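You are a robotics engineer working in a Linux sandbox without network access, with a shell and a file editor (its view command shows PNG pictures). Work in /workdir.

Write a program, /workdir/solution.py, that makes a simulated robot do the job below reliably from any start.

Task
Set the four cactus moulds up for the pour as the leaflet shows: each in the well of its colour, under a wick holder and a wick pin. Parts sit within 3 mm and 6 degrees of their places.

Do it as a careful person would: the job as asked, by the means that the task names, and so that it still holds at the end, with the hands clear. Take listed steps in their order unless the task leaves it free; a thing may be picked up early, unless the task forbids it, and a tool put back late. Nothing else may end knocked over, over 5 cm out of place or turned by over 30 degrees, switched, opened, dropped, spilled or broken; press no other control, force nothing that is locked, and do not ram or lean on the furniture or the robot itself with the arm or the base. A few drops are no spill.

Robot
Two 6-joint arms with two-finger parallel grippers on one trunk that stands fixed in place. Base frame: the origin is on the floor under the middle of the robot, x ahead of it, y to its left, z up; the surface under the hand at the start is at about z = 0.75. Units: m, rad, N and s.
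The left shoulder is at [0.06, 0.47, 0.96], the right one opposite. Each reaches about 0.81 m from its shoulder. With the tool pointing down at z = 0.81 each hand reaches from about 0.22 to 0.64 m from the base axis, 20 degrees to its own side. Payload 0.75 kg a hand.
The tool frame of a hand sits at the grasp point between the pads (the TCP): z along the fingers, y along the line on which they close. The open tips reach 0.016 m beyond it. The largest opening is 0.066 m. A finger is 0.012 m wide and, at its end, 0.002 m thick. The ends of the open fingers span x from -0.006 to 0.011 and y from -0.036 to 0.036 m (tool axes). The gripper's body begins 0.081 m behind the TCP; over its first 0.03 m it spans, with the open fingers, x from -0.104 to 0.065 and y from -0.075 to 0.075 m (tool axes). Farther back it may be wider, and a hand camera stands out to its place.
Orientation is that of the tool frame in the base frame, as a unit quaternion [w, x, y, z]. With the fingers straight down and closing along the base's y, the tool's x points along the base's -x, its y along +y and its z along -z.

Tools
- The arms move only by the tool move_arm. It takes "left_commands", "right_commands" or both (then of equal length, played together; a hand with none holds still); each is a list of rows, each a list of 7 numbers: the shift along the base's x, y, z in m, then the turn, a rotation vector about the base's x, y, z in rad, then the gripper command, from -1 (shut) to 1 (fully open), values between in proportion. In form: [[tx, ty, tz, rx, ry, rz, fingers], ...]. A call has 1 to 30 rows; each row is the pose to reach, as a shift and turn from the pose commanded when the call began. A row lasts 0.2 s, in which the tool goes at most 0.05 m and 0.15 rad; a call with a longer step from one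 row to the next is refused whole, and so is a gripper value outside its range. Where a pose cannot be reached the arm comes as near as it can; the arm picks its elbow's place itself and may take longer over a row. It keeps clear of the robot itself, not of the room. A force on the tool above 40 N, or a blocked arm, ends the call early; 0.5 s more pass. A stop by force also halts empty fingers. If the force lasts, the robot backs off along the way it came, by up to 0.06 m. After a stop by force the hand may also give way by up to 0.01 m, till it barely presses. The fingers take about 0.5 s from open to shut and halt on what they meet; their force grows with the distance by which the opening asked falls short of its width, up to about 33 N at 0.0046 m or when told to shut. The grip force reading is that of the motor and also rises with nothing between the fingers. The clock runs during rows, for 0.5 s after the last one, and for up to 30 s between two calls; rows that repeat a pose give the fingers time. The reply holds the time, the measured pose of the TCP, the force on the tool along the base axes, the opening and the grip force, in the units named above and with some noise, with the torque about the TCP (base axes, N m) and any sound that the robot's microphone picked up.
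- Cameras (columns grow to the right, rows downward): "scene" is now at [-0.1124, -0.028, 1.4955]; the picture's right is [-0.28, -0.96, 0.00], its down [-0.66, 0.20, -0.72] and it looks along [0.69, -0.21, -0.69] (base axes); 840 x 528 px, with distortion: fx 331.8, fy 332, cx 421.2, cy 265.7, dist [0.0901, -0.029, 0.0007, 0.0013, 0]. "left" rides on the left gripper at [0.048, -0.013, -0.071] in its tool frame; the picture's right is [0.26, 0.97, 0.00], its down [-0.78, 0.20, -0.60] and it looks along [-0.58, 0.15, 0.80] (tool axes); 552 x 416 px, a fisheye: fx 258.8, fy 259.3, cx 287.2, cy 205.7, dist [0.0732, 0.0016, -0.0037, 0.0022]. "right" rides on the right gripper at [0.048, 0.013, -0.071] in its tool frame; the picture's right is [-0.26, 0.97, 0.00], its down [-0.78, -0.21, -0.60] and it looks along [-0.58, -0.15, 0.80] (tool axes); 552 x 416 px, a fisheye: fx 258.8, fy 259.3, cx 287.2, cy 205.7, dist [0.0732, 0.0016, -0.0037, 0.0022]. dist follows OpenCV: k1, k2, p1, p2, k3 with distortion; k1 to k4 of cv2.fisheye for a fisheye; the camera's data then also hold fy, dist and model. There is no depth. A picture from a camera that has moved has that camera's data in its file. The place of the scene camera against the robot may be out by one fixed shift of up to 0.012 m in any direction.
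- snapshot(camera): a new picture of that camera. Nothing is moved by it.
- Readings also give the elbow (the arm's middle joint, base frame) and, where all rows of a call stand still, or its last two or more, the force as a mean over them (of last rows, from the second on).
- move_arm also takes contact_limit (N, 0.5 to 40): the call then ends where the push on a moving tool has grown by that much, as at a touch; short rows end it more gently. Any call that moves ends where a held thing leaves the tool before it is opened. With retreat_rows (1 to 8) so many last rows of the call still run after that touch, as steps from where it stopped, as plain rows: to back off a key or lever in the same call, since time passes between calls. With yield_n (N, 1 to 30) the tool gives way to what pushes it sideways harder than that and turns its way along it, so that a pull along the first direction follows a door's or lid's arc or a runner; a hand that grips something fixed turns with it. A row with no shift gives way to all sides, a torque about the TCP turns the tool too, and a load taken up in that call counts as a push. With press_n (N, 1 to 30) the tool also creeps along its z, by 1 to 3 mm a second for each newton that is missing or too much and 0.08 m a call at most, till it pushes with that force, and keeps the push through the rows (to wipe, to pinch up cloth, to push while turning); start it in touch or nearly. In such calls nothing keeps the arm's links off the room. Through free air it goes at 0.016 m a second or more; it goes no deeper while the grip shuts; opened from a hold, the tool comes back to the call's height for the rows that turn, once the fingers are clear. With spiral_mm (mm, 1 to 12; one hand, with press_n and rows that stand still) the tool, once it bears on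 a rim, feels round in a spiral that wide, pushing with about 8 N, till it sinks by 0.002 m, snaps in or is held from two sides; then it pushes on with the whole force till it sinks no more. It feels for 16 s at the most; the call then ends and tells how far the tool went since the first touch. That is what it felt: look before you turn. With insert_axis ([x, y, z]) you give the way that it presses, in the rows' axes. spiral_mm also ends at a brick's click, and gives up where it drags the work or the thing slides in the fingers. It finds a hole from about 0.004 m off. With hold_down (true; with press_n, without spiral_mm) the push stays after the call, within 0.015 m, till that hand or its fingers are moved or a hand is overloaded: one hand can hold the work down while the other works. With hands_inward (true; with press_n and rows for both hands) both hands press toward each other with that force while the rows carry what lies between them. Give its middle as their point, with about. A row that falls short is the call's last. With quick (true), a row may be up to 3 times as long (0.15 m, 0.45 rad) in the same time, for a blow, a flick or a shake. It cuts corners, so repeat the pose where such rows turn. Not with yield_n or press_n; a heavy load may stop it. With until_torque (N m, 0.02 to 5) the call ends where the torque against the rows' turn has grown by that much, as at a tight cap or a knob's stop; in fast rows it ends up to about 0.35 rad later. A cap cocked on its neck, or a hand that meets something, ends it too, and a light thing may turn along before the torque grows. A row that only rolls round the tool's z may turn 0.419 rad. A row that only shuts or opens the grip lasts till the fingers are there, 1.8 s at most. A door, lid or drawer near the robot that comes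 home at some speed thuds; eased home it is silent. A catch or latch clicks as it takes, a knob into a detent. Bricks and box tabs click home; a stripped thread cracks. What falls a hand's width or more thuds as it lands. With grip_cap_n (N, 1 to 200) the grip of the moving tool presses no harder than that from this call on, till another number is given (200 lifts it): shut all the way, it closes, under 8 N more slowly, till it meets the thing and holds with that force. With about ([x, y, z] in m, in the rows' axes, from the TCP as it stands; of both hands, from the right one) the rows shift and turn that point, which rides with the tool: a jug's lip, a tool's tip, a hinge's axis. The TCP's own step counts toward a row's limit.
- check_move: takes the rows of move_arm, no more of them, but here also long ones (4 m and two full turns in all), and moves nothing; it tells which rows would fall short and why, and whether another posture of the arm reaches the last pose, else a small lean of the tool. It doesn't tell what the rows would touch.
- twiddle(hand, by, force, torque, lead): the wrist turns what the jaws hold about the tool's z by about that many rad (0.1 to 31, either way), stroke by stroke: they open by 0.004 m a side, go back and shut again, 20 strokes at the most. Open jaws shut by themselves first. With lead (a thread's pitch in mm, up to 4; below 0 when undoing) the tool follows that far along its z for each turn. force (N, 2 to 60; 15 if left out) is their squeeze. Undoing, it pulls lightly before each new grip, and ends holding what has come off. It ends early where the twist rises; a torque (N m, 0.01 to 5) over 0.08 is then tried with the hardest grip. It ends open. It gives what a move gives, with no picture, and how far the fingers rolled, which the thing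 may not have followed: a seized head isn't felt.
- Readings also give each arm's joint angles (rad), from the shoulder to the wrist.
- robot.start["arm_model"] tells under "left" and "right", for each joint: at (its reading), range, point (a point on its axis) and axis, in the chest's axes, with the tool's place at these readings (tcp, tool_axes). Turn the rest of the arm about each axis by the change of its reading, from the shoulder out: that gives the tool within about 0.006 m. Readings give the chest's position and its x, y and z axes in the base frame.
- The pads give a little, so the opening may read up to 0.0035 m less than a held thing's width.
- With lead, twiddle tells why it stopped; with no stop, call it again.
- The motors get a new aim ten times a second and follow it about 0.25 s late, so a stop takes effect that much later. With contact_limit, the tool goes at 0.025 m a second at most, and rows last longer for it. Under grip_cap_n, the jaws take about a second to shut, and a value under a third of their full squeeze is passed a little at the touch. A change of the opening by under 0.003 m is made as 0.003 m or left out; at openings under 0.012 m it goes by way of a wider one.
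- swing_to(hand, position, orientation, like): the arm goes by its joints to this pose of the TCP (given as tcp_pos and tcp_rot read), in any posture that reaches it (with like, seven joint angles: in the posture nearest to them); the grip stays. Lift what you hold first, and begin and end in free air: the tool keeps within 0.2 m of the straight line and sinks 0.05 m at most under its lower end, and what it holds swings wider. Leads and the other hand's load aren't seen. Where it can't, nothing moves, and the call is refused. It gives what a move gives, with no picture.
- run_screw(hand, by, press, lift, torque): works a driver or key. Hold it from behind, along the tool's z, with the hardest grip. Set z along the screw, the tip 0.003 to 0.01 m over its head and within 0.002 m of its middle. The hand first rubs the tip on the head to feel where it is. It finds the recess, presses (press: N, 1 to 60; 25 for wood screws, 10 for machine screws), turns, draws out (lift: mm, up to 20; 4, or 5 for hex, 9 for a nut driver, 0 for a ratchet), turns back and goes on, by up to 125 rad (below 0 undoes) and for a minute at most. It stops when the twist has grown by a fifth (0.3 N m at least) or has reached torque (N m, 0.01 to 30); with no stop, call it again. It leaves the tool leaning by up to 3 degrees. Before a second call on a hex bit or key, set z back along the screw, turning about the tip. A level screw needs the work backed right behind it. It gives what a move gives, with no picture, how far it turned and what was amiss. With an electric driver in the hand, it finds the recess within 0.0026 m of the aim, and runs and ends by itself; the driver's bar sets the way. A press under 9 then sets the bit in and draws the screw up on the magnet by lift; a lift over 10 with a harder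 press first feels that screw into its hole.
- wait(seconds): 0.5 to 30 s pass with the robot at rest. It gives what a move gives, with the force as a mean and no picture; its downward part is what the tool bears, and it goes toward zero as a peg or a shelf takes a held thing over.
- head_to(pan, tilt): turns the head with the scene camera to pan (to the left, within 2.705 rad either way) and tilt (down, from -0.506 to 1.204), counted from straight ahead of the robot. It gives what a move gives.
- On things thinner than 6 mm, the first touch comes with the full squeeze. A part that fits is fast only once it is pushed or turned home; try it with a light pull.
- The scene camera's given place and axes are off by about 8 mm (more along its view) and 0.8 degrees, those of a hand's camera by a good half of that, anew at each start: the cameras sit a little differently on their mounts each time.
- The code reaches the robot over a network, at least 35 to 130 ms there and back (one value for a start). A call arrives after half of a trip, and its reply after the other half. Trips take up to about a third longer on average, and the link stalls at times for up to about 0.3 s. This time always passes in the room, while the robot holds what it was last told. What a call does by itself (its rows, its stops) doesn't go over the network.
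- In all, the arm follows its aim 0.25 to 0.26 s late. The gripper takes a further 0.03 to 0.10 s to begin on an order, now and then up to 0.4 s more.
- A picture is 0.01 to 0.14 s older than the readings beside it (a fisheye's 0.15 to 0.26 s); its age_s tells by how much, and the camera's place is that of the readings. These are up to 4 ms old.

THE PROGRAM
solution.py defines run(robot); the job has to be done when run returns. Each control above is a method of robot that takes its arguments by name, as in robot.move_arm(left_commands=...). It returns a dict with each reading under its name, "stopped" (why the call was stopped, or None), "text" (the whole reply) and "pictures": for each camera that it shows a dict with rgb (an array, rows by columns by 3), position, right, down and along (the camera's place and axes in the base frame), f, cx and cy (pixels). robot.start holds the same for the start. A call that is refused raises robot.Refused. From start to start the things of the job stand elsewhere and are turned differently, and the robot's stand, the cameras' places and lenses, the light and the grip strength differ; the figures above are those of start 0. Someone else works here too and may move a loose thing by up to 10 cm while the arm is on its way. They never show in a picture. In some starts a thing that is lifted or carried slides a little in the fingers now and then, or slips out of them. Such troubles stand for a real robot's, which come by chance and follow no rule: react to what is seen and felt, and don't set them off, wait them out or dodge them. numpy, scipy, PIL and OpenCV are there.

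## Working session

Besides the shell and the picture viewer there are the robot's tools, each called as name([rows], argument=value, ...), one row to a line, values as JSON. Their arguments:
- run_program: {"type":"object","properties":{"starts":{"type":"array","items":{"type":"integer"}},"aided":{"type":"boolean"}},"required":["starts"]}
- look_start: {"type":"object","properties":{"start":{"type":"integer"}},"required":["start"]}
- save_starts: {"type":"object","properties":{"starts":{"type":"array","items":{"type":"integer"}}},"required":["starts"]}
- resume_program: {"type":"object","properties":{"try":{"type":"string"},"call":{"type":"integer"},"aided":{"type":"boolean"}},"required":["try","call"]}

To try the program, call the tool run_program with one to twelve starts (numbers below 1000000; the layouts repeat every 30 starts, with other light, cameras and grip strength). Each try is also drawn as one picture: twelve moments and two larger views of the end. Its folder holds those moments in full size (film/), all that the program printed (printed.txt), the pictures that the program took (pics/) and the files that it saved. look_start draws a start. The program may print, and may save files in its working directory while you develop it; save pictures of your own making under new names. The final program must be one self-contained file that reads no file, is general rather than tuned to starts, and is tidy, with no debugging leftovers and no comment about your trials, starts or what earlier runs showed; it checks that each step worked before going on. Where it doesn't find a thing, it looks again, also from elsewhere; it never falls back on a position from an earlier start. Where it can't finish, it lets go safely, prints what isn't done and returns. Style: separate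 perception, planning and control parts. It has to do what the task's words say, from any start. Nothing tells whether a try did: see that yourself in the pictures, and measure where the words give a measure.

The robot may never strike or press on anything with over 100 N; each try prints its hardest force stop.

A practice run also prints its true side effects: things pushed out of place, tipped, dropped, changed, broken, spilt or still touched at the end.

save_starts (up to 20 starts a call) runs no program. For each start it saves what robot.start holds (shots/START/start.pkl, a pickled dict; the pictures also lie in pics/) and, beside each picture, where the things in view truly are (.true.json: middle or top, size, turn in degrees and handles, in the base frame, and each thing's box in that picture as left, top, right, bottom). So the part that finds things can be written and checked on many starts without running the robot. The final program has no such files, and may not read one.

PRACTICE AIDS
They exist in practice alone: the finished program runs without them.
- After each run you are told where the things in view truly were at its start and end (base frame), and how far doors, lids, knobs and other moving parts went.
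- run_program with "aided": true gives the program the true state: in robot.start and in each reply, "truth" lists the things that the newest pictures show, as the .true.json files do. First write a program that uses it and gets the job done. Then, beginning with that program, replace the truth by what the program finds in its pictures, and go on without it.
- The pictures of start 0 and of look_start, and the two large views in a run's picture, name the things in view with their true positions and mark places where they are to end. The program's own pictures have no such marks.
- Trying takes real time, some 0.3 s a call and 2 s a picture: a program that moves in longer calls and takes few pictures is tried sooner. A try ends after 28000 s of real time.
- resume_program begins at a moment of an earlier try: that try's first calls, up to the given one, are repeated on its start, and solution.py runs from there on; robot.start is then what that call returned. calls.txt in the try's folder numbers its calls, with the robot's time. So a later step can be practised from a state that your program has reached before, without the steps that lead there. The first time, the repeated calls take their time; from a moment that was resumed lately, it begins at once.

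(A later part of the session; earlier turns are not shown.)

View /workdir/v/m0.png

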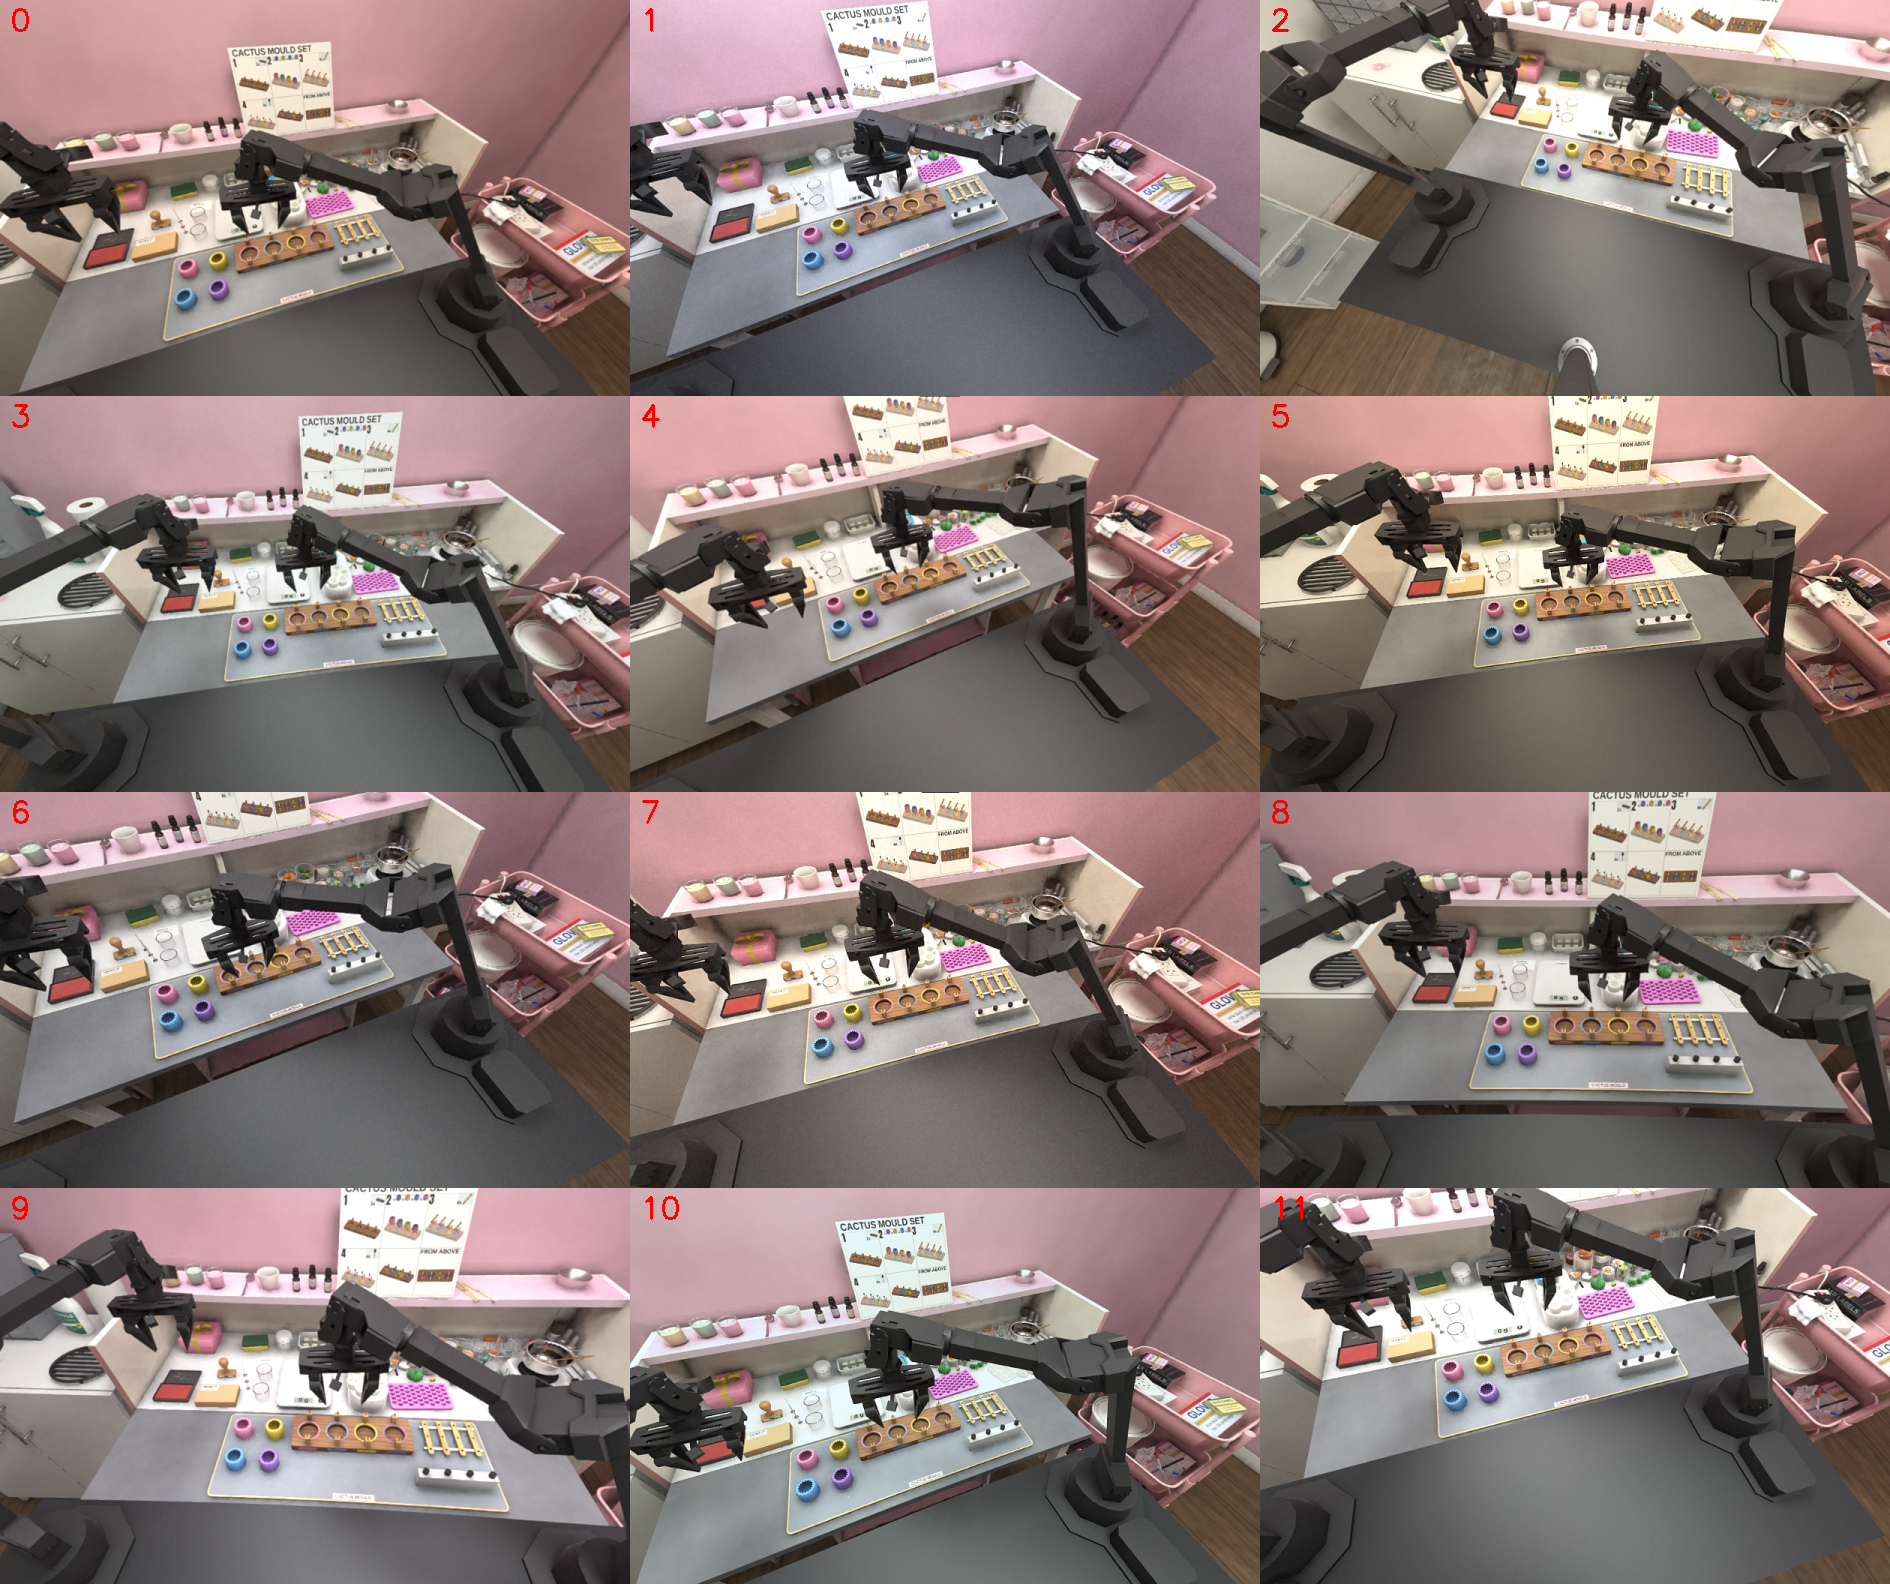

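```bash
cd /workdir; python3 -c "
import json
for c in ['scene','left','right']:
  for t in json.load(open(f'shots/26/pics/000_{c}.true.json'))['things']: print(c,t)
"
```

```text
scene {'name': 'pink cactus mould', 'centre': [0.415, 0.285, 0.779], 'size': [0.051, 0.051, 0.04], 'yaw': -90.0, 'tilt': 0, 'foot_top_z': [0.759, 0.799], 'box': [292, 263, 315, 285]}
scene {'name': 'three-hole wick holder', 'centre': [0.415, -0.23, 0.773], 'size': [0.014, 0.112, 0.005], 'yaw': -90.0, 'tilt': 0, 'foot_top_z': [0.771, 0.776], 'box': [485, 248, 498, 281]}
scene {'name': 'wick pin', 'centre': [0.285, -0.19, 0.792], 'size': [0.014, 0.014, 0.06], 'yaw': -90.0, 'tilt': 0, 'foot_top_z': [0.761, 0.822], 'box': [485, 293, 492, 301]}
scene {'name': 'blue cactus mould', 'centre': [0.315, 0.285, 0.779], 'size': [0.051, 0.051, 0.04], 'yaw': -90.0, 'tilt': 0, 'foot_top_z': [0.759, 0.799], 'box': [284, 294, 309, 318]}
scene {'name': 'three-hole wick holder', 'centre': [0.415, -0.27, 0.773], 'size': [0.014, 0.112, 0.005], 'yaw': -90.0, 'tilt': 0, 'foot_top_z': [0.771, 0.776], 'box': [499, 248, 512, 281]}
scene {'name': 'wick pin', 'centre': [0.285, -0.24, 0.792], 'size': [0.014, 0.014, 0.06], 'yaw': -90.0, 'tilt': 0, 'foot_top_z': [0.761, 0.822], 'box': [505, 292, 512, 300]}
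scene {'name': 'yellow cactus mould', 'centre': [0.415, 0.197, 0.779], 'size': [0.051, 0.051, 0.04], 'yaw': -90.0, 'tilt': 0, 'foot_top_z': [0.759, 0.799], 'box': [326, 261, 348, 283]}
scene {'name': 'three-hole wick holder', 'centre': [0.415, -0.31, 0.773], 'size': [0.014, 0.112, 0.005], 'yaw': -90.0, 'tilt': 0, 'foot_top_z': [0.771, 0.776], 'box': [513, 247, 528, 280]}
scene {'name': 'wick pin', 'centre': [0.285, -0.29, 0.792], 'size': [0.014, 0.014, 0.06], 'yaw': -90.0, 'tilt': 0, 'foot_top_z': [0.761, 0.822], 'box': [526, 291, 533, 299]}
scene {'name': 'purple cactus mould', 'centre': [0.315, 0.197, 0.779], 'size': [0.051, 0.051, 0.04], 'yaw': -90.0, 'tilt': 0, 'foot_top_z': [0.759, 0.799], 'box': [321, 292, 344, 316]}
scene {'name': 'three-hole wick holder', 'centre': [0.415, -0.35, 0.773], 'size': [0.014, 0.112, 0.005], 'yaw': -90.0, 'tilt': 0, 'foot_top_z': [0.771, 0.776], 'box': [527, 246, 543, 279]}
scene {'name': 'wick pin', 'centre': [0.285, -0.34, 0.792], 'size': [0.014, 0.014, 0.06], 'yaw': -90.0, 'tilt': 0, 'foot_top_z': [0.761, 0.822], 'box': [546, 290, 554, 297]}
scene {'name': 'cactus mould', 'centre': [0.537, -0.588, 0.769], 'size': [0.061, 0.061, 0.038], 'yaw': -90.0, 'tilt': 0, 'foot_top_z': [0.75, 0.788], 'box': [590, 216, 616, 237]}
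scene {'name': 'small flower mould', 'centre': [0.534, -0.533, 0.756], 'size': [0.044, 0.046, 0.012], 'yaw': -65.0, 'tilt': 0, 'foot_top_z': [0.75, 0.762], 'box': [574, 224, 592, 239]}
scene {'name': 'heat dial', 'centre': [0.578, -0.634, 0.778], 'handles': [[0.576, -0.634, 0.778]], 'moves': 'turns', 'axis': [1.0, 0.0, 0.0], 'pivot': [0.588, -0.634, 0.778], 'now': 0.0, 'shut_open': [0.0, 252.0], 'box': [606, 207, 621, 219]}
scene {'name': 'steel cup hook', 'centre': [0.55, -0.667, 0.752], 'size': [0.022, 0.027, 0.006], 'yaw': -90.0, 'tilt': 0, 'foot_top_z': [0.749, 0.755]}
left {'name': 'pink cactus mould', 'centre': [0.415, 0.285, 0.779], 'size': [0.051, 0.051, 0.04], 'yaw': -90.0, 'tilt': 0, 'foot_top_z': [0.759, 0.799], 'box': [198, 120, 232, 159]}
left {'name': 'three-hole wick holder', 'centre': [0.415, -0.23, 0.773], 'size': [0.014, 0.112, 0.005], 'yaw': -90.0, 'tilt': 0, 'foot_top_z': [0.771, 0.776], 'box': [-31, 79, 7, 147]}
left {'name': 'wick pin', 'centre': [0.285, -0.19, 0.792], 'size': [0.014, 0.014, 0.06], 'yaw': -90.0, 'tilt': 0, 'foot_top_z': [0.761, 0.822]}
left {'name': 'blue cactus mould', 'centre': [0.315, 0.285, 0.779], 'size': [0.051, 0.051, 0.04], 'yaw': -90.0, 'tilt': 0, 'foot_top_z': [0.759, 0.799], 'box': [197, 56, 241, 99]}
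left {'name': 'three-hole wick holder', 'centre': [0.415, -0.27, 0.773], 'size': [0.014, 0.112, 0.005], 'yaw': -90.0, 'tilt': 0, 'foot_top_z': [0.771, 0.776], 'box': [-31, 97, -7, 144]}
left {'name': 'wick pin', 'centre': [0.285, -0.24, 0.792], 'size': [0.014, 0.014, 0.06], 'yaw': -90.0, 'tilt': 0, 'foot_top_z': [0.761, 0.822]}
left {'name': 'yellow cactus mould', 'centre': [0.415, 0.197, 0.779], 'size': [0.051, 0.051, 0.04], 'yaw': -90.0, 'tilt': 0, 'foot_top_z': [0.759, 0.799], 'box': [142, 112, 182, 143]}
left {'name': 'three-hole wick holder', 'centre': [0.415, -0.31, 0.773], 'size': [0.014, 0.112, 0.005], 'yaw': -90.0, 'tilt': 0, 'foot_top_z': [0.771, 0.776], 'box': [-30, 121, -21, 140]}
left {'name': 'wick pin', 'centre': [0.285, -0.29, 0.792], 'size': [0.014, 0.014, 0.06], 'yaw': -90.0, 'tilt': 0, 'foot_top_z': [0.761, 0.822]}
left {'name': 'purple cactus mould', 'centre': [0.315, 0.197, 0.779], 'size': [0.051, 0.051, 0.04], 'yaw': -90.0, 'tilt': 0, 'foot_top_z': [0.759, 0.799], 'box': [136, 48, 185, 93]}
left {'name': 'three-hole wick holder', 'centre': [0.415, -0.35, 0.773], 'size': [0.014, 0.112, 0.005], 'yaw': -90.0, 'tilt': 0, 'foot_top_z': [0.771, 0.776]}
left {'name': 'wick pin', 'centre': [0.285, -0.34, 0.792], 'size': [0.014, 0.014, 0.06], 'yaw': -90.0, 'tilt': 0, 'foot_top_z': [0.761, 0.822]}
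left {'name': 'cactus mould', 'centre': [0.537, -0.588, 0.769], 'size': [0.061, 0.061, 0.038], 'yaw': -90.0, 'tilt': 0, 'foot_top_z': [0.75, 0.788]}
left {'name': 'small flower mould', 'centre': [0.534, -0.533, 0.756], 'size': [0.044, 0.046, 0.012], 'yaw': -65.0, 'tilt': 0, 'foot_top_z': [0.75, 0.762]}
left {'name': 'heat dial', 'centre': [0.578, -0.634, 0.778], 'handles': [[0.576, -0.634, 0.778]], 'moves': 'turns', 'axis': [1.0, 0.0, 0.0], 'pivot': [0.588, -0.634, 0.778], 'now': 0.0, 'shut_open': [0.0, 252.0]}
left {'name': 'steel cup hook', 'centre': [0.55, -0.667, 0.752], 'size': [0.022, 0.027, 0.006], 'yaw': -90.0, 'tilt': 0, 'foot_top_z': [0.749, 0.755]}
right {'name': 'pink cactus mould', 'centre': [0.415, 0.285, 0.779], 'size': [0.051, 0.051, 0.04], 'yaw': -90.0, 'tilt': 0, 'foot_top_z': [0.759, 0.799]}
right {'name': 'three-hole wick holder', 'centre': [0.415, -0.23, 0.773], 'size': [0.014, 0.112, 0.005], 'yaw': -90.0, 'tilt': 0, 'foot_top_z': [0.771, 0.776], 'box': [524, -10, 598, 116]}
right {'name': 'wick pin', 'centre': [0.285, -0.19, 0.792], 'size': [0.014, 0.014, 0.06], 'yaw': -90.0, 'tilt': 0, 'foot_top_z': [0.761, 0.822]}
right {'name': 'blue cactus mould', 'centre': [0.315, 0.285, 0.779], 'size': [0.051, 0.051, 0.04], 'yaw': -90.0, 'tilt': 0, 'foot_top_z': [0.759, 0.799]}
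right {'name': 'three-hole wick holder', 'centre': [0.415, -0.27, 0.773], 'size': [0.014, 0.112, 0.005], 'yaw': -90.0, 'tilt': 0, 'foot_top_z': [0.771, 0.776], 'box': [505, -8, 577, 117]}
right {'name': 'wick pin', 'centre': [0.285, -0.24, 0.792], 'size': [0.014, 0.014, 0.06], 'yaw': -90.0, 'tilt': 0, 'foot_top_z': [0.761, 0.822]}
right {'name': 'yellow cactus mould', 'centre': [0.415, 0.197, 0.779], 'size': [0.051, 0.051, 0.04], 'yaw': -90.0, 'tilt': 0, 'foot_top_z': [0.759, 0.799]}
right {'name': 'three-hole wick holder', 'centre': [0.415, -0.31, 0.773], 'size': [0.014, 0.112, 0.005], 'yaw': -90.0, 'tilt': 0, 'foot_top_z': [0.771, 0.776], 'box': [483, -5, 551, 117]}
right {'name': 'wick pin', 'centre': [0.285, -0.29, 0.792], 'size': [0.014, 0.014, 0.06], 'yaw': -90.0, 'tilt': 0, 'foot_top_z': [0.761, 0.822]}
right {'name': 'purple cactus mould', 'centre': [0.315, 0.197, 0.779], 'size': [0.051, 0.051, 0.04], 'yaw': -90.0, 'tilt': 0, 'foot_top_z': [0.759, 0.799]}
right {'name': 'three-hole wick holder', 'centre': [0.415, -0.35, 0.773], 'size': [0.014, 0.112, 0.005], 'yaw': -90.0, 'tilt': 0, 'foot_top_z': [0.771, 0.776], 'box': [460, -1, 522, 118]}
right {'name': 'wick pin', 'centre': [0.285, -0.34, 0.792], 'size': [0.014, 0.014, 0.06], 'yaw': -90.0, 'tilt': 0, 'foot_top_z': [0.761, 0.822]}
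right {'name': 'cactus mould', 'centre': [0.537, -0.588, 0.769], 'size': [0.061, 0.061, 0.038], 'yaw': -90.0, 'tilt': 0, 'foot_top_z': [0.75, 0.788], 'box': [277, 173, 328, 225]}
right {'name': 'small flower mould', 'centre': [0.534, -0.533, 0.756], 'size': [0.044, 0.046, 0.012], 'yaw': -65.0, 'tilt': 0, 'foot_top_z': [0.75, 0.762], 'box': [323, 162, 361, 200]}
right {'name': 'heat dial', 'centre': [0.578, -0.634, 0.778], 'handles': [[0.576, -0.634, 0.778]], 'moves': 'turns', 'axis': [1.0, 0.0, 0.0], 'pivot': [0.588, -0.634, 0.778], 'now': 0.0, 'shut_open': [0.0, 252.0], 'box': [263, 222, 291, 250]}
right {'name': 'steel cup hook', 'centre': [0.55, -0.667, 0.752], 'size': [0.022, 0.027, 0.006], 'yaw': -90.0, 'tilt': 0, 'foot_top_z': [0.749, 0.755], 'box': [239, 203, 252, 219]}
```

View /workdir/v/m24.png

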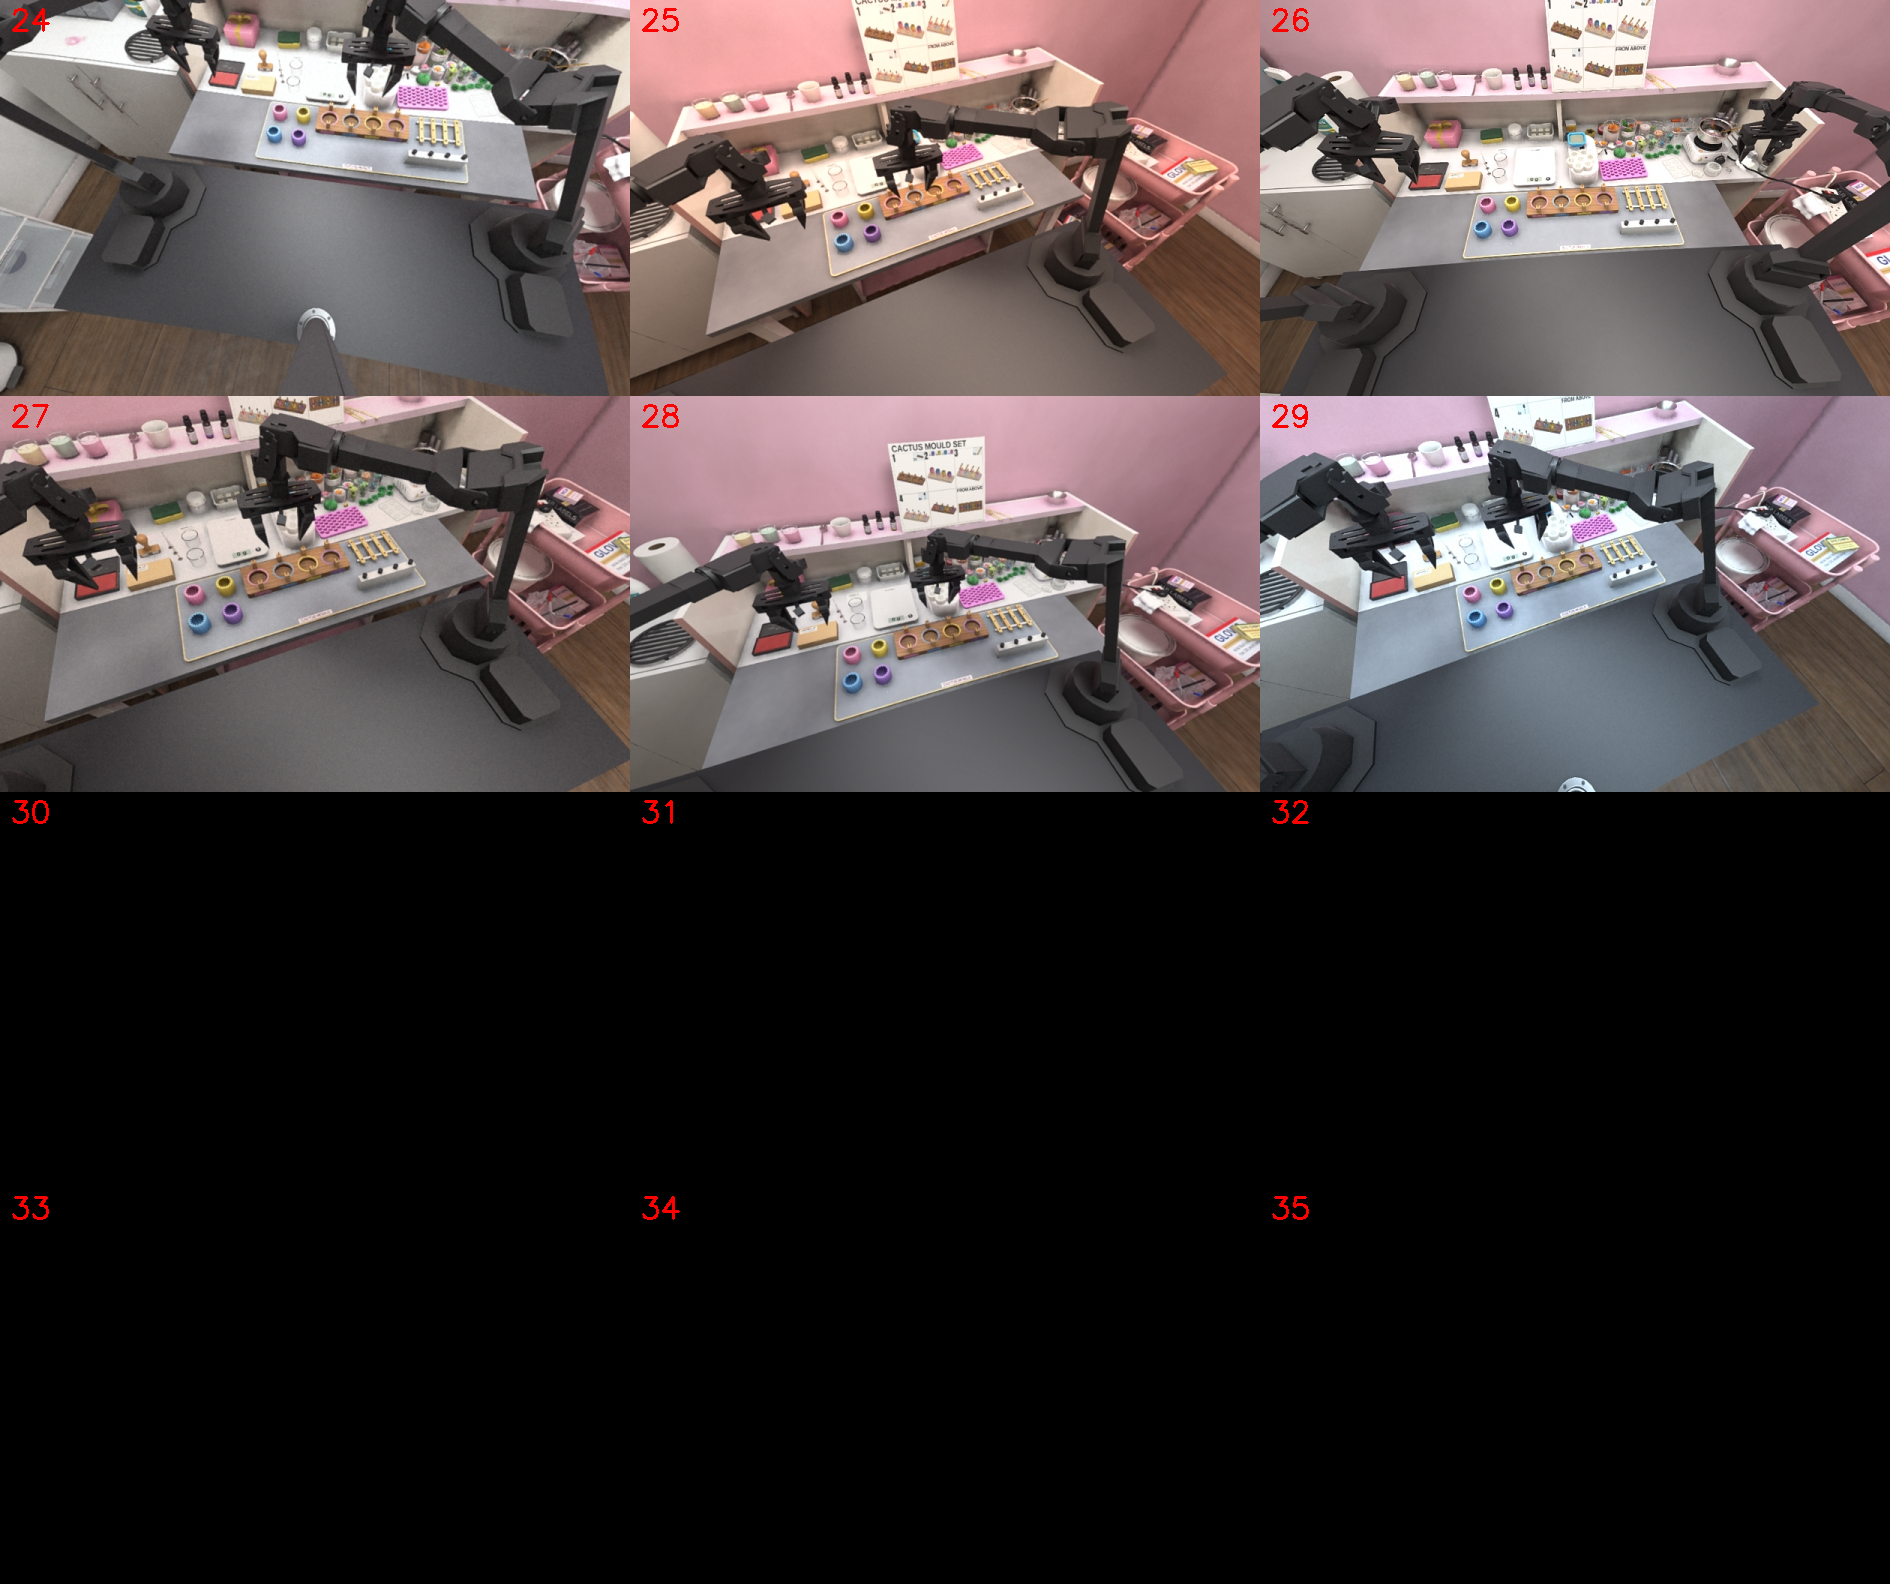

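look_start(start=26)

```text
t: 0.0
left_tcp_pos: [0.2729, 0.3685, 1.0839]
left_tcp_rot: [-0.005, 0.0, 1.0, 0.003]
left_force: [0.1, 0.4, 0.2]
left_moment: [0.0, 0.02, -0.03]
left_gripper_width: 0.066
left_gripper_force: 0.0
left_joint angles: [0.447, -0.396, 0.0, 1.887, -0.002, 1.663, 0.445]
left_elbow: [0.005, 0.496, 1.26]
right_tcp_pos: [0.4065, -0.5709, 0.963]
right_tcp_rot: [-0.014, 0.001, 1.0, 0.003]
right_force: [-0.5, 0.3, -0.1]
right_moment: [-0.01, 0.03, -0.03]
right_gripper_width: 0.066
right_gripper_force: 0.2
right_joint angles: [-0.283, 0.072, 0.0, 1.812, 0.0, 1.288, -0.281]
right_elbow: [0.1379, -0.4929, 1.2549]
chest position: [0.0001, 0.0001, 0.96]
chest axes: [[1.0, -0.0002, 0.0], [0.0002, 1.0, 0.0], [0.0, 0.0, 1.0]]
head pan, tilt: [-0.075, 0.923]
pictures: runs/003_start26/pics/000_scene.png, runs/003_start26/pics/000_right.png, runs/003_start26/pics/000_left.png
```

```bash
mkdir -p /workdir/dev; cd /workdir; cat > dev/base.py <<'EOF'
import numpy as np, time, pickle
from scipy.spatial.transform import Rotation as Rot
DOWN = np.diag([-1.,1.,-1.])
def q2R(q): return Rot.from_quat([q[1],q[2],q[3],q[0]]).as_matrix()
class Ctl:
    def __init__(s, robot):
        s.r=robot; s.last=robot.start; s.grip={'left':1.,'right':1.}; s.log=[]
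    def pose(s,h): return np.array(s.last[h+'_tcp_pos']), q2R(s.last[h+'_tcp_rot'])
    def rec(s,tag,r):
        d={k:v for k,v in r.items() if k not in('pictures',)}
        d['tag']=tag; s.log.append(d)
    def rel(s,h,d,rv=(0,0,0),g=None,step=0.03,hold=1,n=None,**kw):
        d=np.array(d,float); rv=np.array(rv,float)
        if g is not None: s.grip[h]=g
        n=n or max(1,int(np.ceil(max(np.linalg.norm(d)/step,np.linalg.norm(rv)/0.12))))
        rows=[[*(d*i/n),*(rv*i/n),s.grip[h]] for i in list(range(1,n+1))+[n]*hold]
        t=time.time()
        s.last=s.r.move_arm(**{h+'_commands':[[float(x) for x in r] for r in rows]},**kw)
        s.rec('move',s.last)
        return s.last
    def goto(s,h,p,R=DOWN,it=1,**kw):
        for i in range(it):
            p0,R0=s.pose(h)
            s.rel(h,np.array(p)-p0,Rot.from_matrix(R@R0.T).as_rotvec(),**kw)
            p1,R1=s.pose(h)
            print(h,'t',s.last['t'],'err mm',np.round((p1-p)*1e3,1),'deg',np.round(np.degrees(Rot.from_matrix(R1@R.T).as_rotvec()),2),s.last['stopped'],s.last[h+'_force'])
    def snap(s,cam,tag=''):
        r=s.r.snapshot(camera=cam)
        d={k:v for k,v in r.items() if k!='pictures'}; d['tag']=tag; d['pic']=dict(r['pictures'][cam]); d['cam']=cam
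        s.log.append(d)
        return r
    def save(s): pickle.dump(s.log,open('log.pkl','wb'))
EOF
cat dev/base.py > solution.py; cat >> solution.py <<'EOF'
def run(robot):
    c=Ctl(robot)
    T={}
    for t in robot.start['truth']: T.setdefault(t['name'],[]).append(np.array(t['centre']))
    S=T['mould stand'][0]
    t=time.time()
    c.goto('right',[S[0]-0.02,S[1]-0.25,0.95],it=2)
    print(time.time()-t, list(c.last.keys()), list(c.last['pictures'].keys()), type(c.last['pictures']))
    print(c.last['text'])
    t=time.time()
    r=c.snap('right','over holders high'); print(time.time()-t, r['text'])
    c.goto('right',[S[0],S[1]-0.25,0.85],it=2); c.snap('right','holders')
    c.goto('right',[S[0],S[1]-0.25,0.815],it=2); c.snap('right','holders low')
    c.goto('right',[S[0],S[1]-0.25,0.88],it=1)
    c.goto('right',[S[0]-0.13,S[1]-0.22,0.88],it=2); c.snap('right','pins')
    c.goto('right',[S[0]-0.13,S[1]-0.22,0.85],it=2); c.snap('right','pins low')
    c.goto('right',[S[0]-0.13,S[1]-0.22,0.9],it=1)
    c.goto('right',[S[0],S[1]-0.04,0.9],it=2); c.snap('right','stand')
    c.goto('right',[S[0],S[1]-0.04,0.85],it=2); c.snap('right','stand low')
    c.goto('right',[S[0]-0.05,S[1]-0.04,0.85],it=2); c.snap('right','stand low near')
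    c.goto('right',[S[0]-0.11,S[1]-0.04,0.82],it=2); c.snap('right','stand side')
    c.goto('right',[S[0]-0.11,S[1]-0.04,0.92],it=1)
    c.goto('right',[S[0]-0.05,S[1]-0.3,0.95],it=1)
    M=T['yellow cactus mould'][0]
    c.goto('left',[M[0]-0.03,M[1],0.92],it=2); c.snap('left','moulds')
    c.goto('left',[M[0],M[1],0.84],it=2); c.snap('left','mould low')
    c.goto('left',[M[0],M[1],0.92],it=1)
    c.goto('left',[S[0],S[1]+0.04,0.9],it=2); c.snap('left','stand')
    c.goto('left',[S[0],S[1]-0.12,0.87],it=2); c.snap('left','stand far')
    c.snap('scene')
    c.save()
EOF
```

```text
(no output)
```

run_program(starts=[0], aided=true)

```text
start 0: the program ran to its end; ended at 43 s after 45 calls; force stops 0; side effects: none; picture: runs/004_start0/film.png
truly, at the start (base frame, m): pink cactus mould middle [0.415, 0.235, 0.779], turned -90.0 degrees; three-hole wick holder middle [0.415, -0.28, 0.773], turned -90.0 degrees; wick pin middle [0.285, -0.24, 0.792], turned -90.0 degrees; blue cactus mould middle [0.315, 0.235, 0.779], turned -90.0 degrees; three-hole wick holder middle [0.415, -0.32, 0.773], turned -90.0 degrees; wick pin middle [0.285, -0.29, 0.792], turned -90.0 degrees; yellow cactus mould middle [0.415, 0.147, 0.779], turned -90.0 degrees; three-hole wick holder middle [0.415, -0.36, 0.773], turned -90.0 degrees; wick pin middle [0.285, -0.34, 0.792], turned -90.0 degrees; purple cactus mould middle [0.315, 0.147, 0.779], turned -90.0 degrees; three-hole wick holder middle [0.415, -0.4, 0.773], turned -90.0 degrees; wick pin middle [0.285, -0.39, 0.792], turned -90.0 degrees; cactus mould board middle [0.355, -0.07, 0.778], turned -90.0 degrees; mould stand middle [0.415, -0.07, 0.789], turned -90.0 degrees; seven-cup succulent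 mould middle [0.561, -0.113, 0.836], turned -80.0 degrees; kitchen scale tare button middle [0.539, 0.02, 0.769], slid to -0.0 (shut 0.0, open 0.002)
truly, at the end (base frame, m): pink cactus mould middle [0.415, 0.235, 0.779], turned -90.0 degrees; three-hole wick holder middle [0.415, -0.28, 0.773], turned -90.0 degrees; wick pin middle [0.285, -0.24, 0.792], turned -90.0 degrees; blue cactus mould middle [0.315, 0.235, 0.779], turned -90.0 degrees; three-hole wick holder middle [0.415, -0.32, 0.773], turned -90.0 degrees; wick pin middle [0.285, -0.29, 0.792], turned -90.0 degrees; yellow cactus mould middle [0.415, 0.147, 0.779], turned -90.0 degrees; three-hole wick holder middle [0.415, -0.36, 0.773], turned -90.0 degrees; wick pin middle [0.285, -0.34, 0.792], turned -90.0 degrees; purple cactus mould middle [0.315, 0.147, 0.779], turned -90.0 degrees; three-hole wick holder middle [0.415, -0.4, 0.773], turned -90.0 degrees; wick pin middle [0.285, -0.39, 0.792], turned -90.0 degrees; mould stand middle [0.415, -0.07, 0.789], turned -90.0 degrees; kitchen scale tare button middle [0.539, 0.02, 0.769], slid to -0.0 (shut 0.0, open 0.002); cactus mould board middle [0.355, -0.07, 0.778], turned -90.0 degrees; seven-cup succulent mould middle [0.561, -0.113, 0.836], turned -80.0 degrees
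truly, parts that move: kitchen scale tare button slides from 0 (shut) to 2 (open) mm: -0 at the start, -0 to -0 on the way, -0 at the end
[[1.0, 0.0, 0.0], [0.0, 1.0, 0.0], [0.0, 0.0, 1.0]]
head pan, tilt: [-0.288, 0.761]
1.203474521636963 taken
right t 5.8 err mm [-0.4  1.5  6.4] deg [ 0.69 -1.03 -0.11] None [1.1, -0.2, 2.0]
right t 6.8 err mm [-2.  -0.6 -2.2] deg [-0.23  0.11  0.11] None [-1.9, -0.9, 0.2]
right t 8.1 err mm [2.3 0.3 2.8] deg [ 0.   -0.23  0.  ] None [0.9, -0.7, 1.0]
right t 9.0 err mm [ 0.5 -1.   0.3] deg [ 0.   -0.23  0.  ] None [1.2, 0.1, -0.2]
right t 10.5 err mm [ -5.9  -2.9 -12.3] deg [-0.69  1.49  0.11] None [0.0, -0.7, -2.1]
right t 12.2 err mm [3.7 3.4 7.9] deg [ 0.   -0.46 -0.11] None [2.5, 2.5, 0.5]
right t 13.2 err mm [ 0.1 -0.1  1.4] deg [ 0.11 -0.46  0.  ] None [2.3, 2.2, -0.1]
right t 14.5 err mm [2.  0.5 4. ] deg [ 0.34 -0.57  0.11] None [0.8, -0.1, 1.9]
right t 15.4 err mm [ 0.  -0.6 -1.2] deg [ 0.23  0.11 -0.34] None [0.4, -0.2, 2.2]
right t 16.7 err mm [-5.  -3.1 -7.4] deg [-0.8   1.15  0.11] None [-0.8, -0.7, -2.0]
right t 19.1 err mm [1.6 0.2 1.6] deg [ 0.   -0.57 -0.23] None [-3.8, -3.3, 0.3]
right t 20.1 err mm [0.7 1.1 1. ] deg [ 0.11 -0.23  0.23] None [-4.1, -2.8, -1.1]
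right t 21.3 err mm [1.8 1.8 3.1] deg [ 0.34 -0.34  0.23] None [-0.1, 0.5, 1.0]
right t 22.3 err mm [0.5 0.6 0. ] deg [ 0.11 -0.11 -0.23] None [1.2, 0.3, 1.7]
right t 23.5 err mm [ -3.2  -2.2 -11.3] deg [-1.15  1.03 -0.11] None [2.6, 4.5, -1.0]
right t 24.5 err mm [-0.5 -1.3 -1.4] deg [-0.11  0.46 -0.11] None [2.4, 2.5, -1.7]
right t 26.0 err mm [ 2.3 -0.4  2.7] deg [ 0.11 -0.34  0.  ] None [2.1, 2.8, -1.1]
right t 26.9 err mm [0.6 1.2 2.6] deg [ 0.34 -0.34  0.  ] None [1.5, 1.4, -1.2]
right t 28.6 err mm [-1.3 -0.7 -5.6] deg [-0.69  0.23  0.11] None [-0.6, -0.6, -2.1]
right t 31.2 err mm [3.3 5.3 7.3] deg [ 1.26 -0.11  0.  ] None [2.7, 1.4, -0.1]
left t 33.7 err mm [-2.2  4.1 -1.8] deg [0.46 0.57 0.11] None [-2.8, 2.6, 0.1]
left t 34.7 err mm [ 0.9 -0.5 -0.5] deg [-0.11 -0.34  0.  ] None [-1.8, 1.4, -0.2]
left t 36.2 err mm [-2.2 -1.4  2.4] deg [-0.23 -0.46  0.  ] None [-3.0, 1.9, -0.3]
left t 37.1 err mm [-1.2  0.6 -1.4] deg [ 0.    0.34 -0.11] None [-2.6, 2.2, 1.3]
left t 38.6 err mm [ -0.3  -0.2 -13.4] deg [ 1.03  1.26 -0.23] None [0.0, -1.2, -1.3]
left t 40.6 err mm [ 3.9 29.5 11.7] deg [-0.8  -1.38  0.  ] None [0.2, -0.8, 1.0]
left t 41.4 err mm [ 1.6 31.7 -7.5] deg [ 0.92 -0.11  0.11] None [1.5, -1.7, -1.4]
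left t 42.2 err mm [  2.3 191.   25. ] deg [ 0.46 -0.34  0.11] None [2.5, -2.8, -0.6]
left t 43.0 err mm [  1.3 190.1  25.3] deg [ 0.34 -0.34  0.11] None [-0.1, 0.4, -0.5]
```

```bash
cd /workdir; ls runs/004_start0 runs/004_start0/pics | head -80; head -40 runs/004_start0/printed.txt; head -20 runs/004_start0/calls.txt
```

```text
runs/004_start0:
calls.txt
film
film.png
log.pkl
pics
printed.txt
solution.py

runs/004_start0/pics:
000_left.json
000_left.png
000_right.json
000_right.png
000_scene.json
000_scene.png
003_right.json
003_right.png
007_right.json
007_right.png
010_right.json
010_right.png
015_right.json
015_right.png
018_right.json
018_right.png
023_right.json
023_right.png
026_right.json
026_right.png
030_right.json
030_right.png
033_right.json
033_right.png
039_left.json
039_left.png
043_left.json
043_left.png
048_left.json
048_left.png
051_left.json
051_left.png
052_scene.json
052_scene.png
right t 3.2 err mm [ 0.2 -2.5  1.1] deg [0.34 0.57 0.11] None [3.3, 1.7, 0.7]
right t 4.2 err mm [-1.3 -0.3  0.1] deg [0.23 0.34 0.  ] None [2.3, 1.6, 0.1]
3.8615331649780273 ['stopped', 'text', 't', 'left_tcp_pos', 'left_tcp_rot', 'left_force', 'left_moment', 'left_gripper_width', 'left_gripper_force', 'left_joint angles', 'left_elbow', 'right_tcp_pos', 'right_tcp_rot', 'right_force', 'right_moment', 'right_gripper_width', 'right_gripper_force', 'right_joint angles', 'right_elbow', "right joints allow a turn about the tool's z of", 'chest position', 'chest axes', 'head pan, tilt', 'truth', 'pictures'] [] <class 'dict'>
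t: 4.2
left_tcp_pos: [0.327, 0.2979, 1.0984]
left_tcp_rot: [-0.005, 0.0, 1.0, 0.003]
left_force: [-0.1, -0.3, 0.1]
left_moment: [0.05, 0.0, -0.01]
left_gripper_width: 0.066
left_gripper_force: 0.1
left_joint angles: [0.571, -0.124, 0.0, 1.585, 0.002, 1.693, 0.571]
left_elbow: [0.0781, 0.458, 1.265]
right_tcp_pos: [0.3937, -0.3203, 0.9501]
right_tcp_rot: [-0.003, 0.0, 1.0, 0.002]
right_force: [2.3, 1.6, 0.1]
right_moment: [0.02, 0.12, -0.01]
right_gripper_width: 0.066
right_gripper_force: 0.1
right_joint angles: [0.417, 0.087, 0.0, 1.836, 0.009, 1.223, 0.414]
right_elbow: [0.138, -0.435, 1.2539]
right joints allow a turn about the tool's z of: [2.618, -3.491]
chest position: [0.0, -0.0001, 0.9599]
chest axes: [[1.0, 0.0, 0.0], [0.0, 1.0, 0.0], [0.0, 0.0, 1.0]]
head pan, tilt: [-0.288, 0.761]
1.203474521636963 taken
right t 5.8 err mm [-0.4  1.5  6.4] deg [ 0.69 -1.03 -0.11] None [1.1, -0.2, 2.0]
right t 6.8 err mm [-2.  -0.6 -2.2] deg [-0.23  0.11  0.11] None [-1.9, -0.9, 0.2]
right t 8.1 err mm [2.3 0.3 2.8] deg [ 0.   -0.23  0.  ] None [0.9, -0.7, 1.0]
right t 9.0 err mm [ 0.5 -1.   0.3] deg [ 0.   -0.23  0.  ] None [1.2, 0.1, -0.2]
right t 10.5 err mm [ -5.9  -2.9 -12.3] deg [-0.69  1.49  0.11] None [0.0, -0.7, -2.1]
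right t 12.2 err mm [3.7 3.4 7.9] deg [ 0.   -0.46 -0.11] None [2.5, 2.5, 0.5]
right t 13.2 err mm [ 0.1 -0.1  1.4] deg [ 0.11 -0.46  0.  ] None [2.3, 2.2, -0.1]
right t 14.5 err mm [2.  0.5 4. ] deg [ 0.34 -0.57  0.11] None [0.8, -0.1, 1.9]
right t 15.4 err mm [ 0.  -0.6 -1.2] deg [ 0.23  0.11 -0.34] None [0.4, -0.2, 2.2]
right t 16.7 err mm [-5.  -3.1 -7.4] deg [-0.8   1.15  0.11] None [-0.8, -0.7, -2.0]
right t 19.1 err mm [1.6 0.2 1.6] deg [ 0.   -0.57 -0.23] None [-3.8, -3.3, 0.3]
right t 20.1 err mm [0.7 1.1 1. ] deg [ 0.11 -0.23  0.23] None [-4.1, -2.8, -1.1]
right t 21.3 err mm [1.8 1.8 3.1] deg [ 0.34 -0.34  0.23] None [-0.1, 0.5, 1.0]
right t 22.3 err mm [0.5 0.6 0. ] deg [ 0.11 -0.11 -0.23] None [1.2, 0.3, 1.7]
right t 23.5 err mm [ -3.2  -2.2 -11.3] deg [-1.15  1.03 -0.11] None [2.6, 4.5, -1.0]
1 3.2 s move_arm
2 4.2 s move_arm
3 4.2 s snapshot
4 5.8 s move_arm
5 6.8 s move_arm
6 6.9 s snapshot
7 8.1 s move_arm
8 9.0 s move_arm
9 9.1 s snapshot
10 10.5 s move_arm
11 12.2 s move_arm
12 13.2 s move_arm
13 13.3 s snapshot
14 14.5 s move_arm
15 15.4 s move_arm
16 15.5 s snapshot
17 16.7 s move_arm
18 19.1 s move_arm
19 20.1 s move_arm
20 20.1 s snapshot
```

```bash
cd /workdir; cat > dev/mont.py <<'EOF'
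import sys,cv2,numpy as np
def mont(ims,out,cols=2,scale=1.0,labels=None):
    ims=[cv2.imread(i) if isinstance(i,str) else i for i in ims]
    ims=[cv2.resize(i,None,fx=scale,fy=scale,interpolation=cv2.INTER_CUBIC if scale>1 else cv2.INTER_AREA) if scale!=1 else i.copy() for i in ims]
    h=max(i.shape[0] for i in ims); w=max(i.shape[1] for i in ims)
    rows=(len(ims)+cols-1)//cols
    M=np.zeros((rows*h,cols*w,3),np.uint8)
    for k,i in enumerate(ims):
        if labels: cv2.putText(i,str(labels[k]),(4,16),0,0.5,(0,255,255),1,cv2.LINE_AA)
        M[k//cols*h:k//cols*h+i.shape[0],k%cols*w:k%cols*w+i.shape[1]]=i
    cv2.imwrite(out,M)
if __name__=='__main__':
    mont(sys.argv[4:],sys.argv[1],int(sys.argv[2]),float(sys.argv[3]),[a.split('/')[-1] for a in sys.argv[4:]])
EOF
P=runs/004_start0/pics; python3 dev/mont.py v/a.png 2 1.6 $P/003_right.png $P/007_right.png $P/010_right.png $P/018_right.png;  python3 dev/mont.py v/b.png 2 1.6 $P/023_right.png $P/026_right.png $P/030_right.png $P/033_right.png
```

```text
(no output)
```

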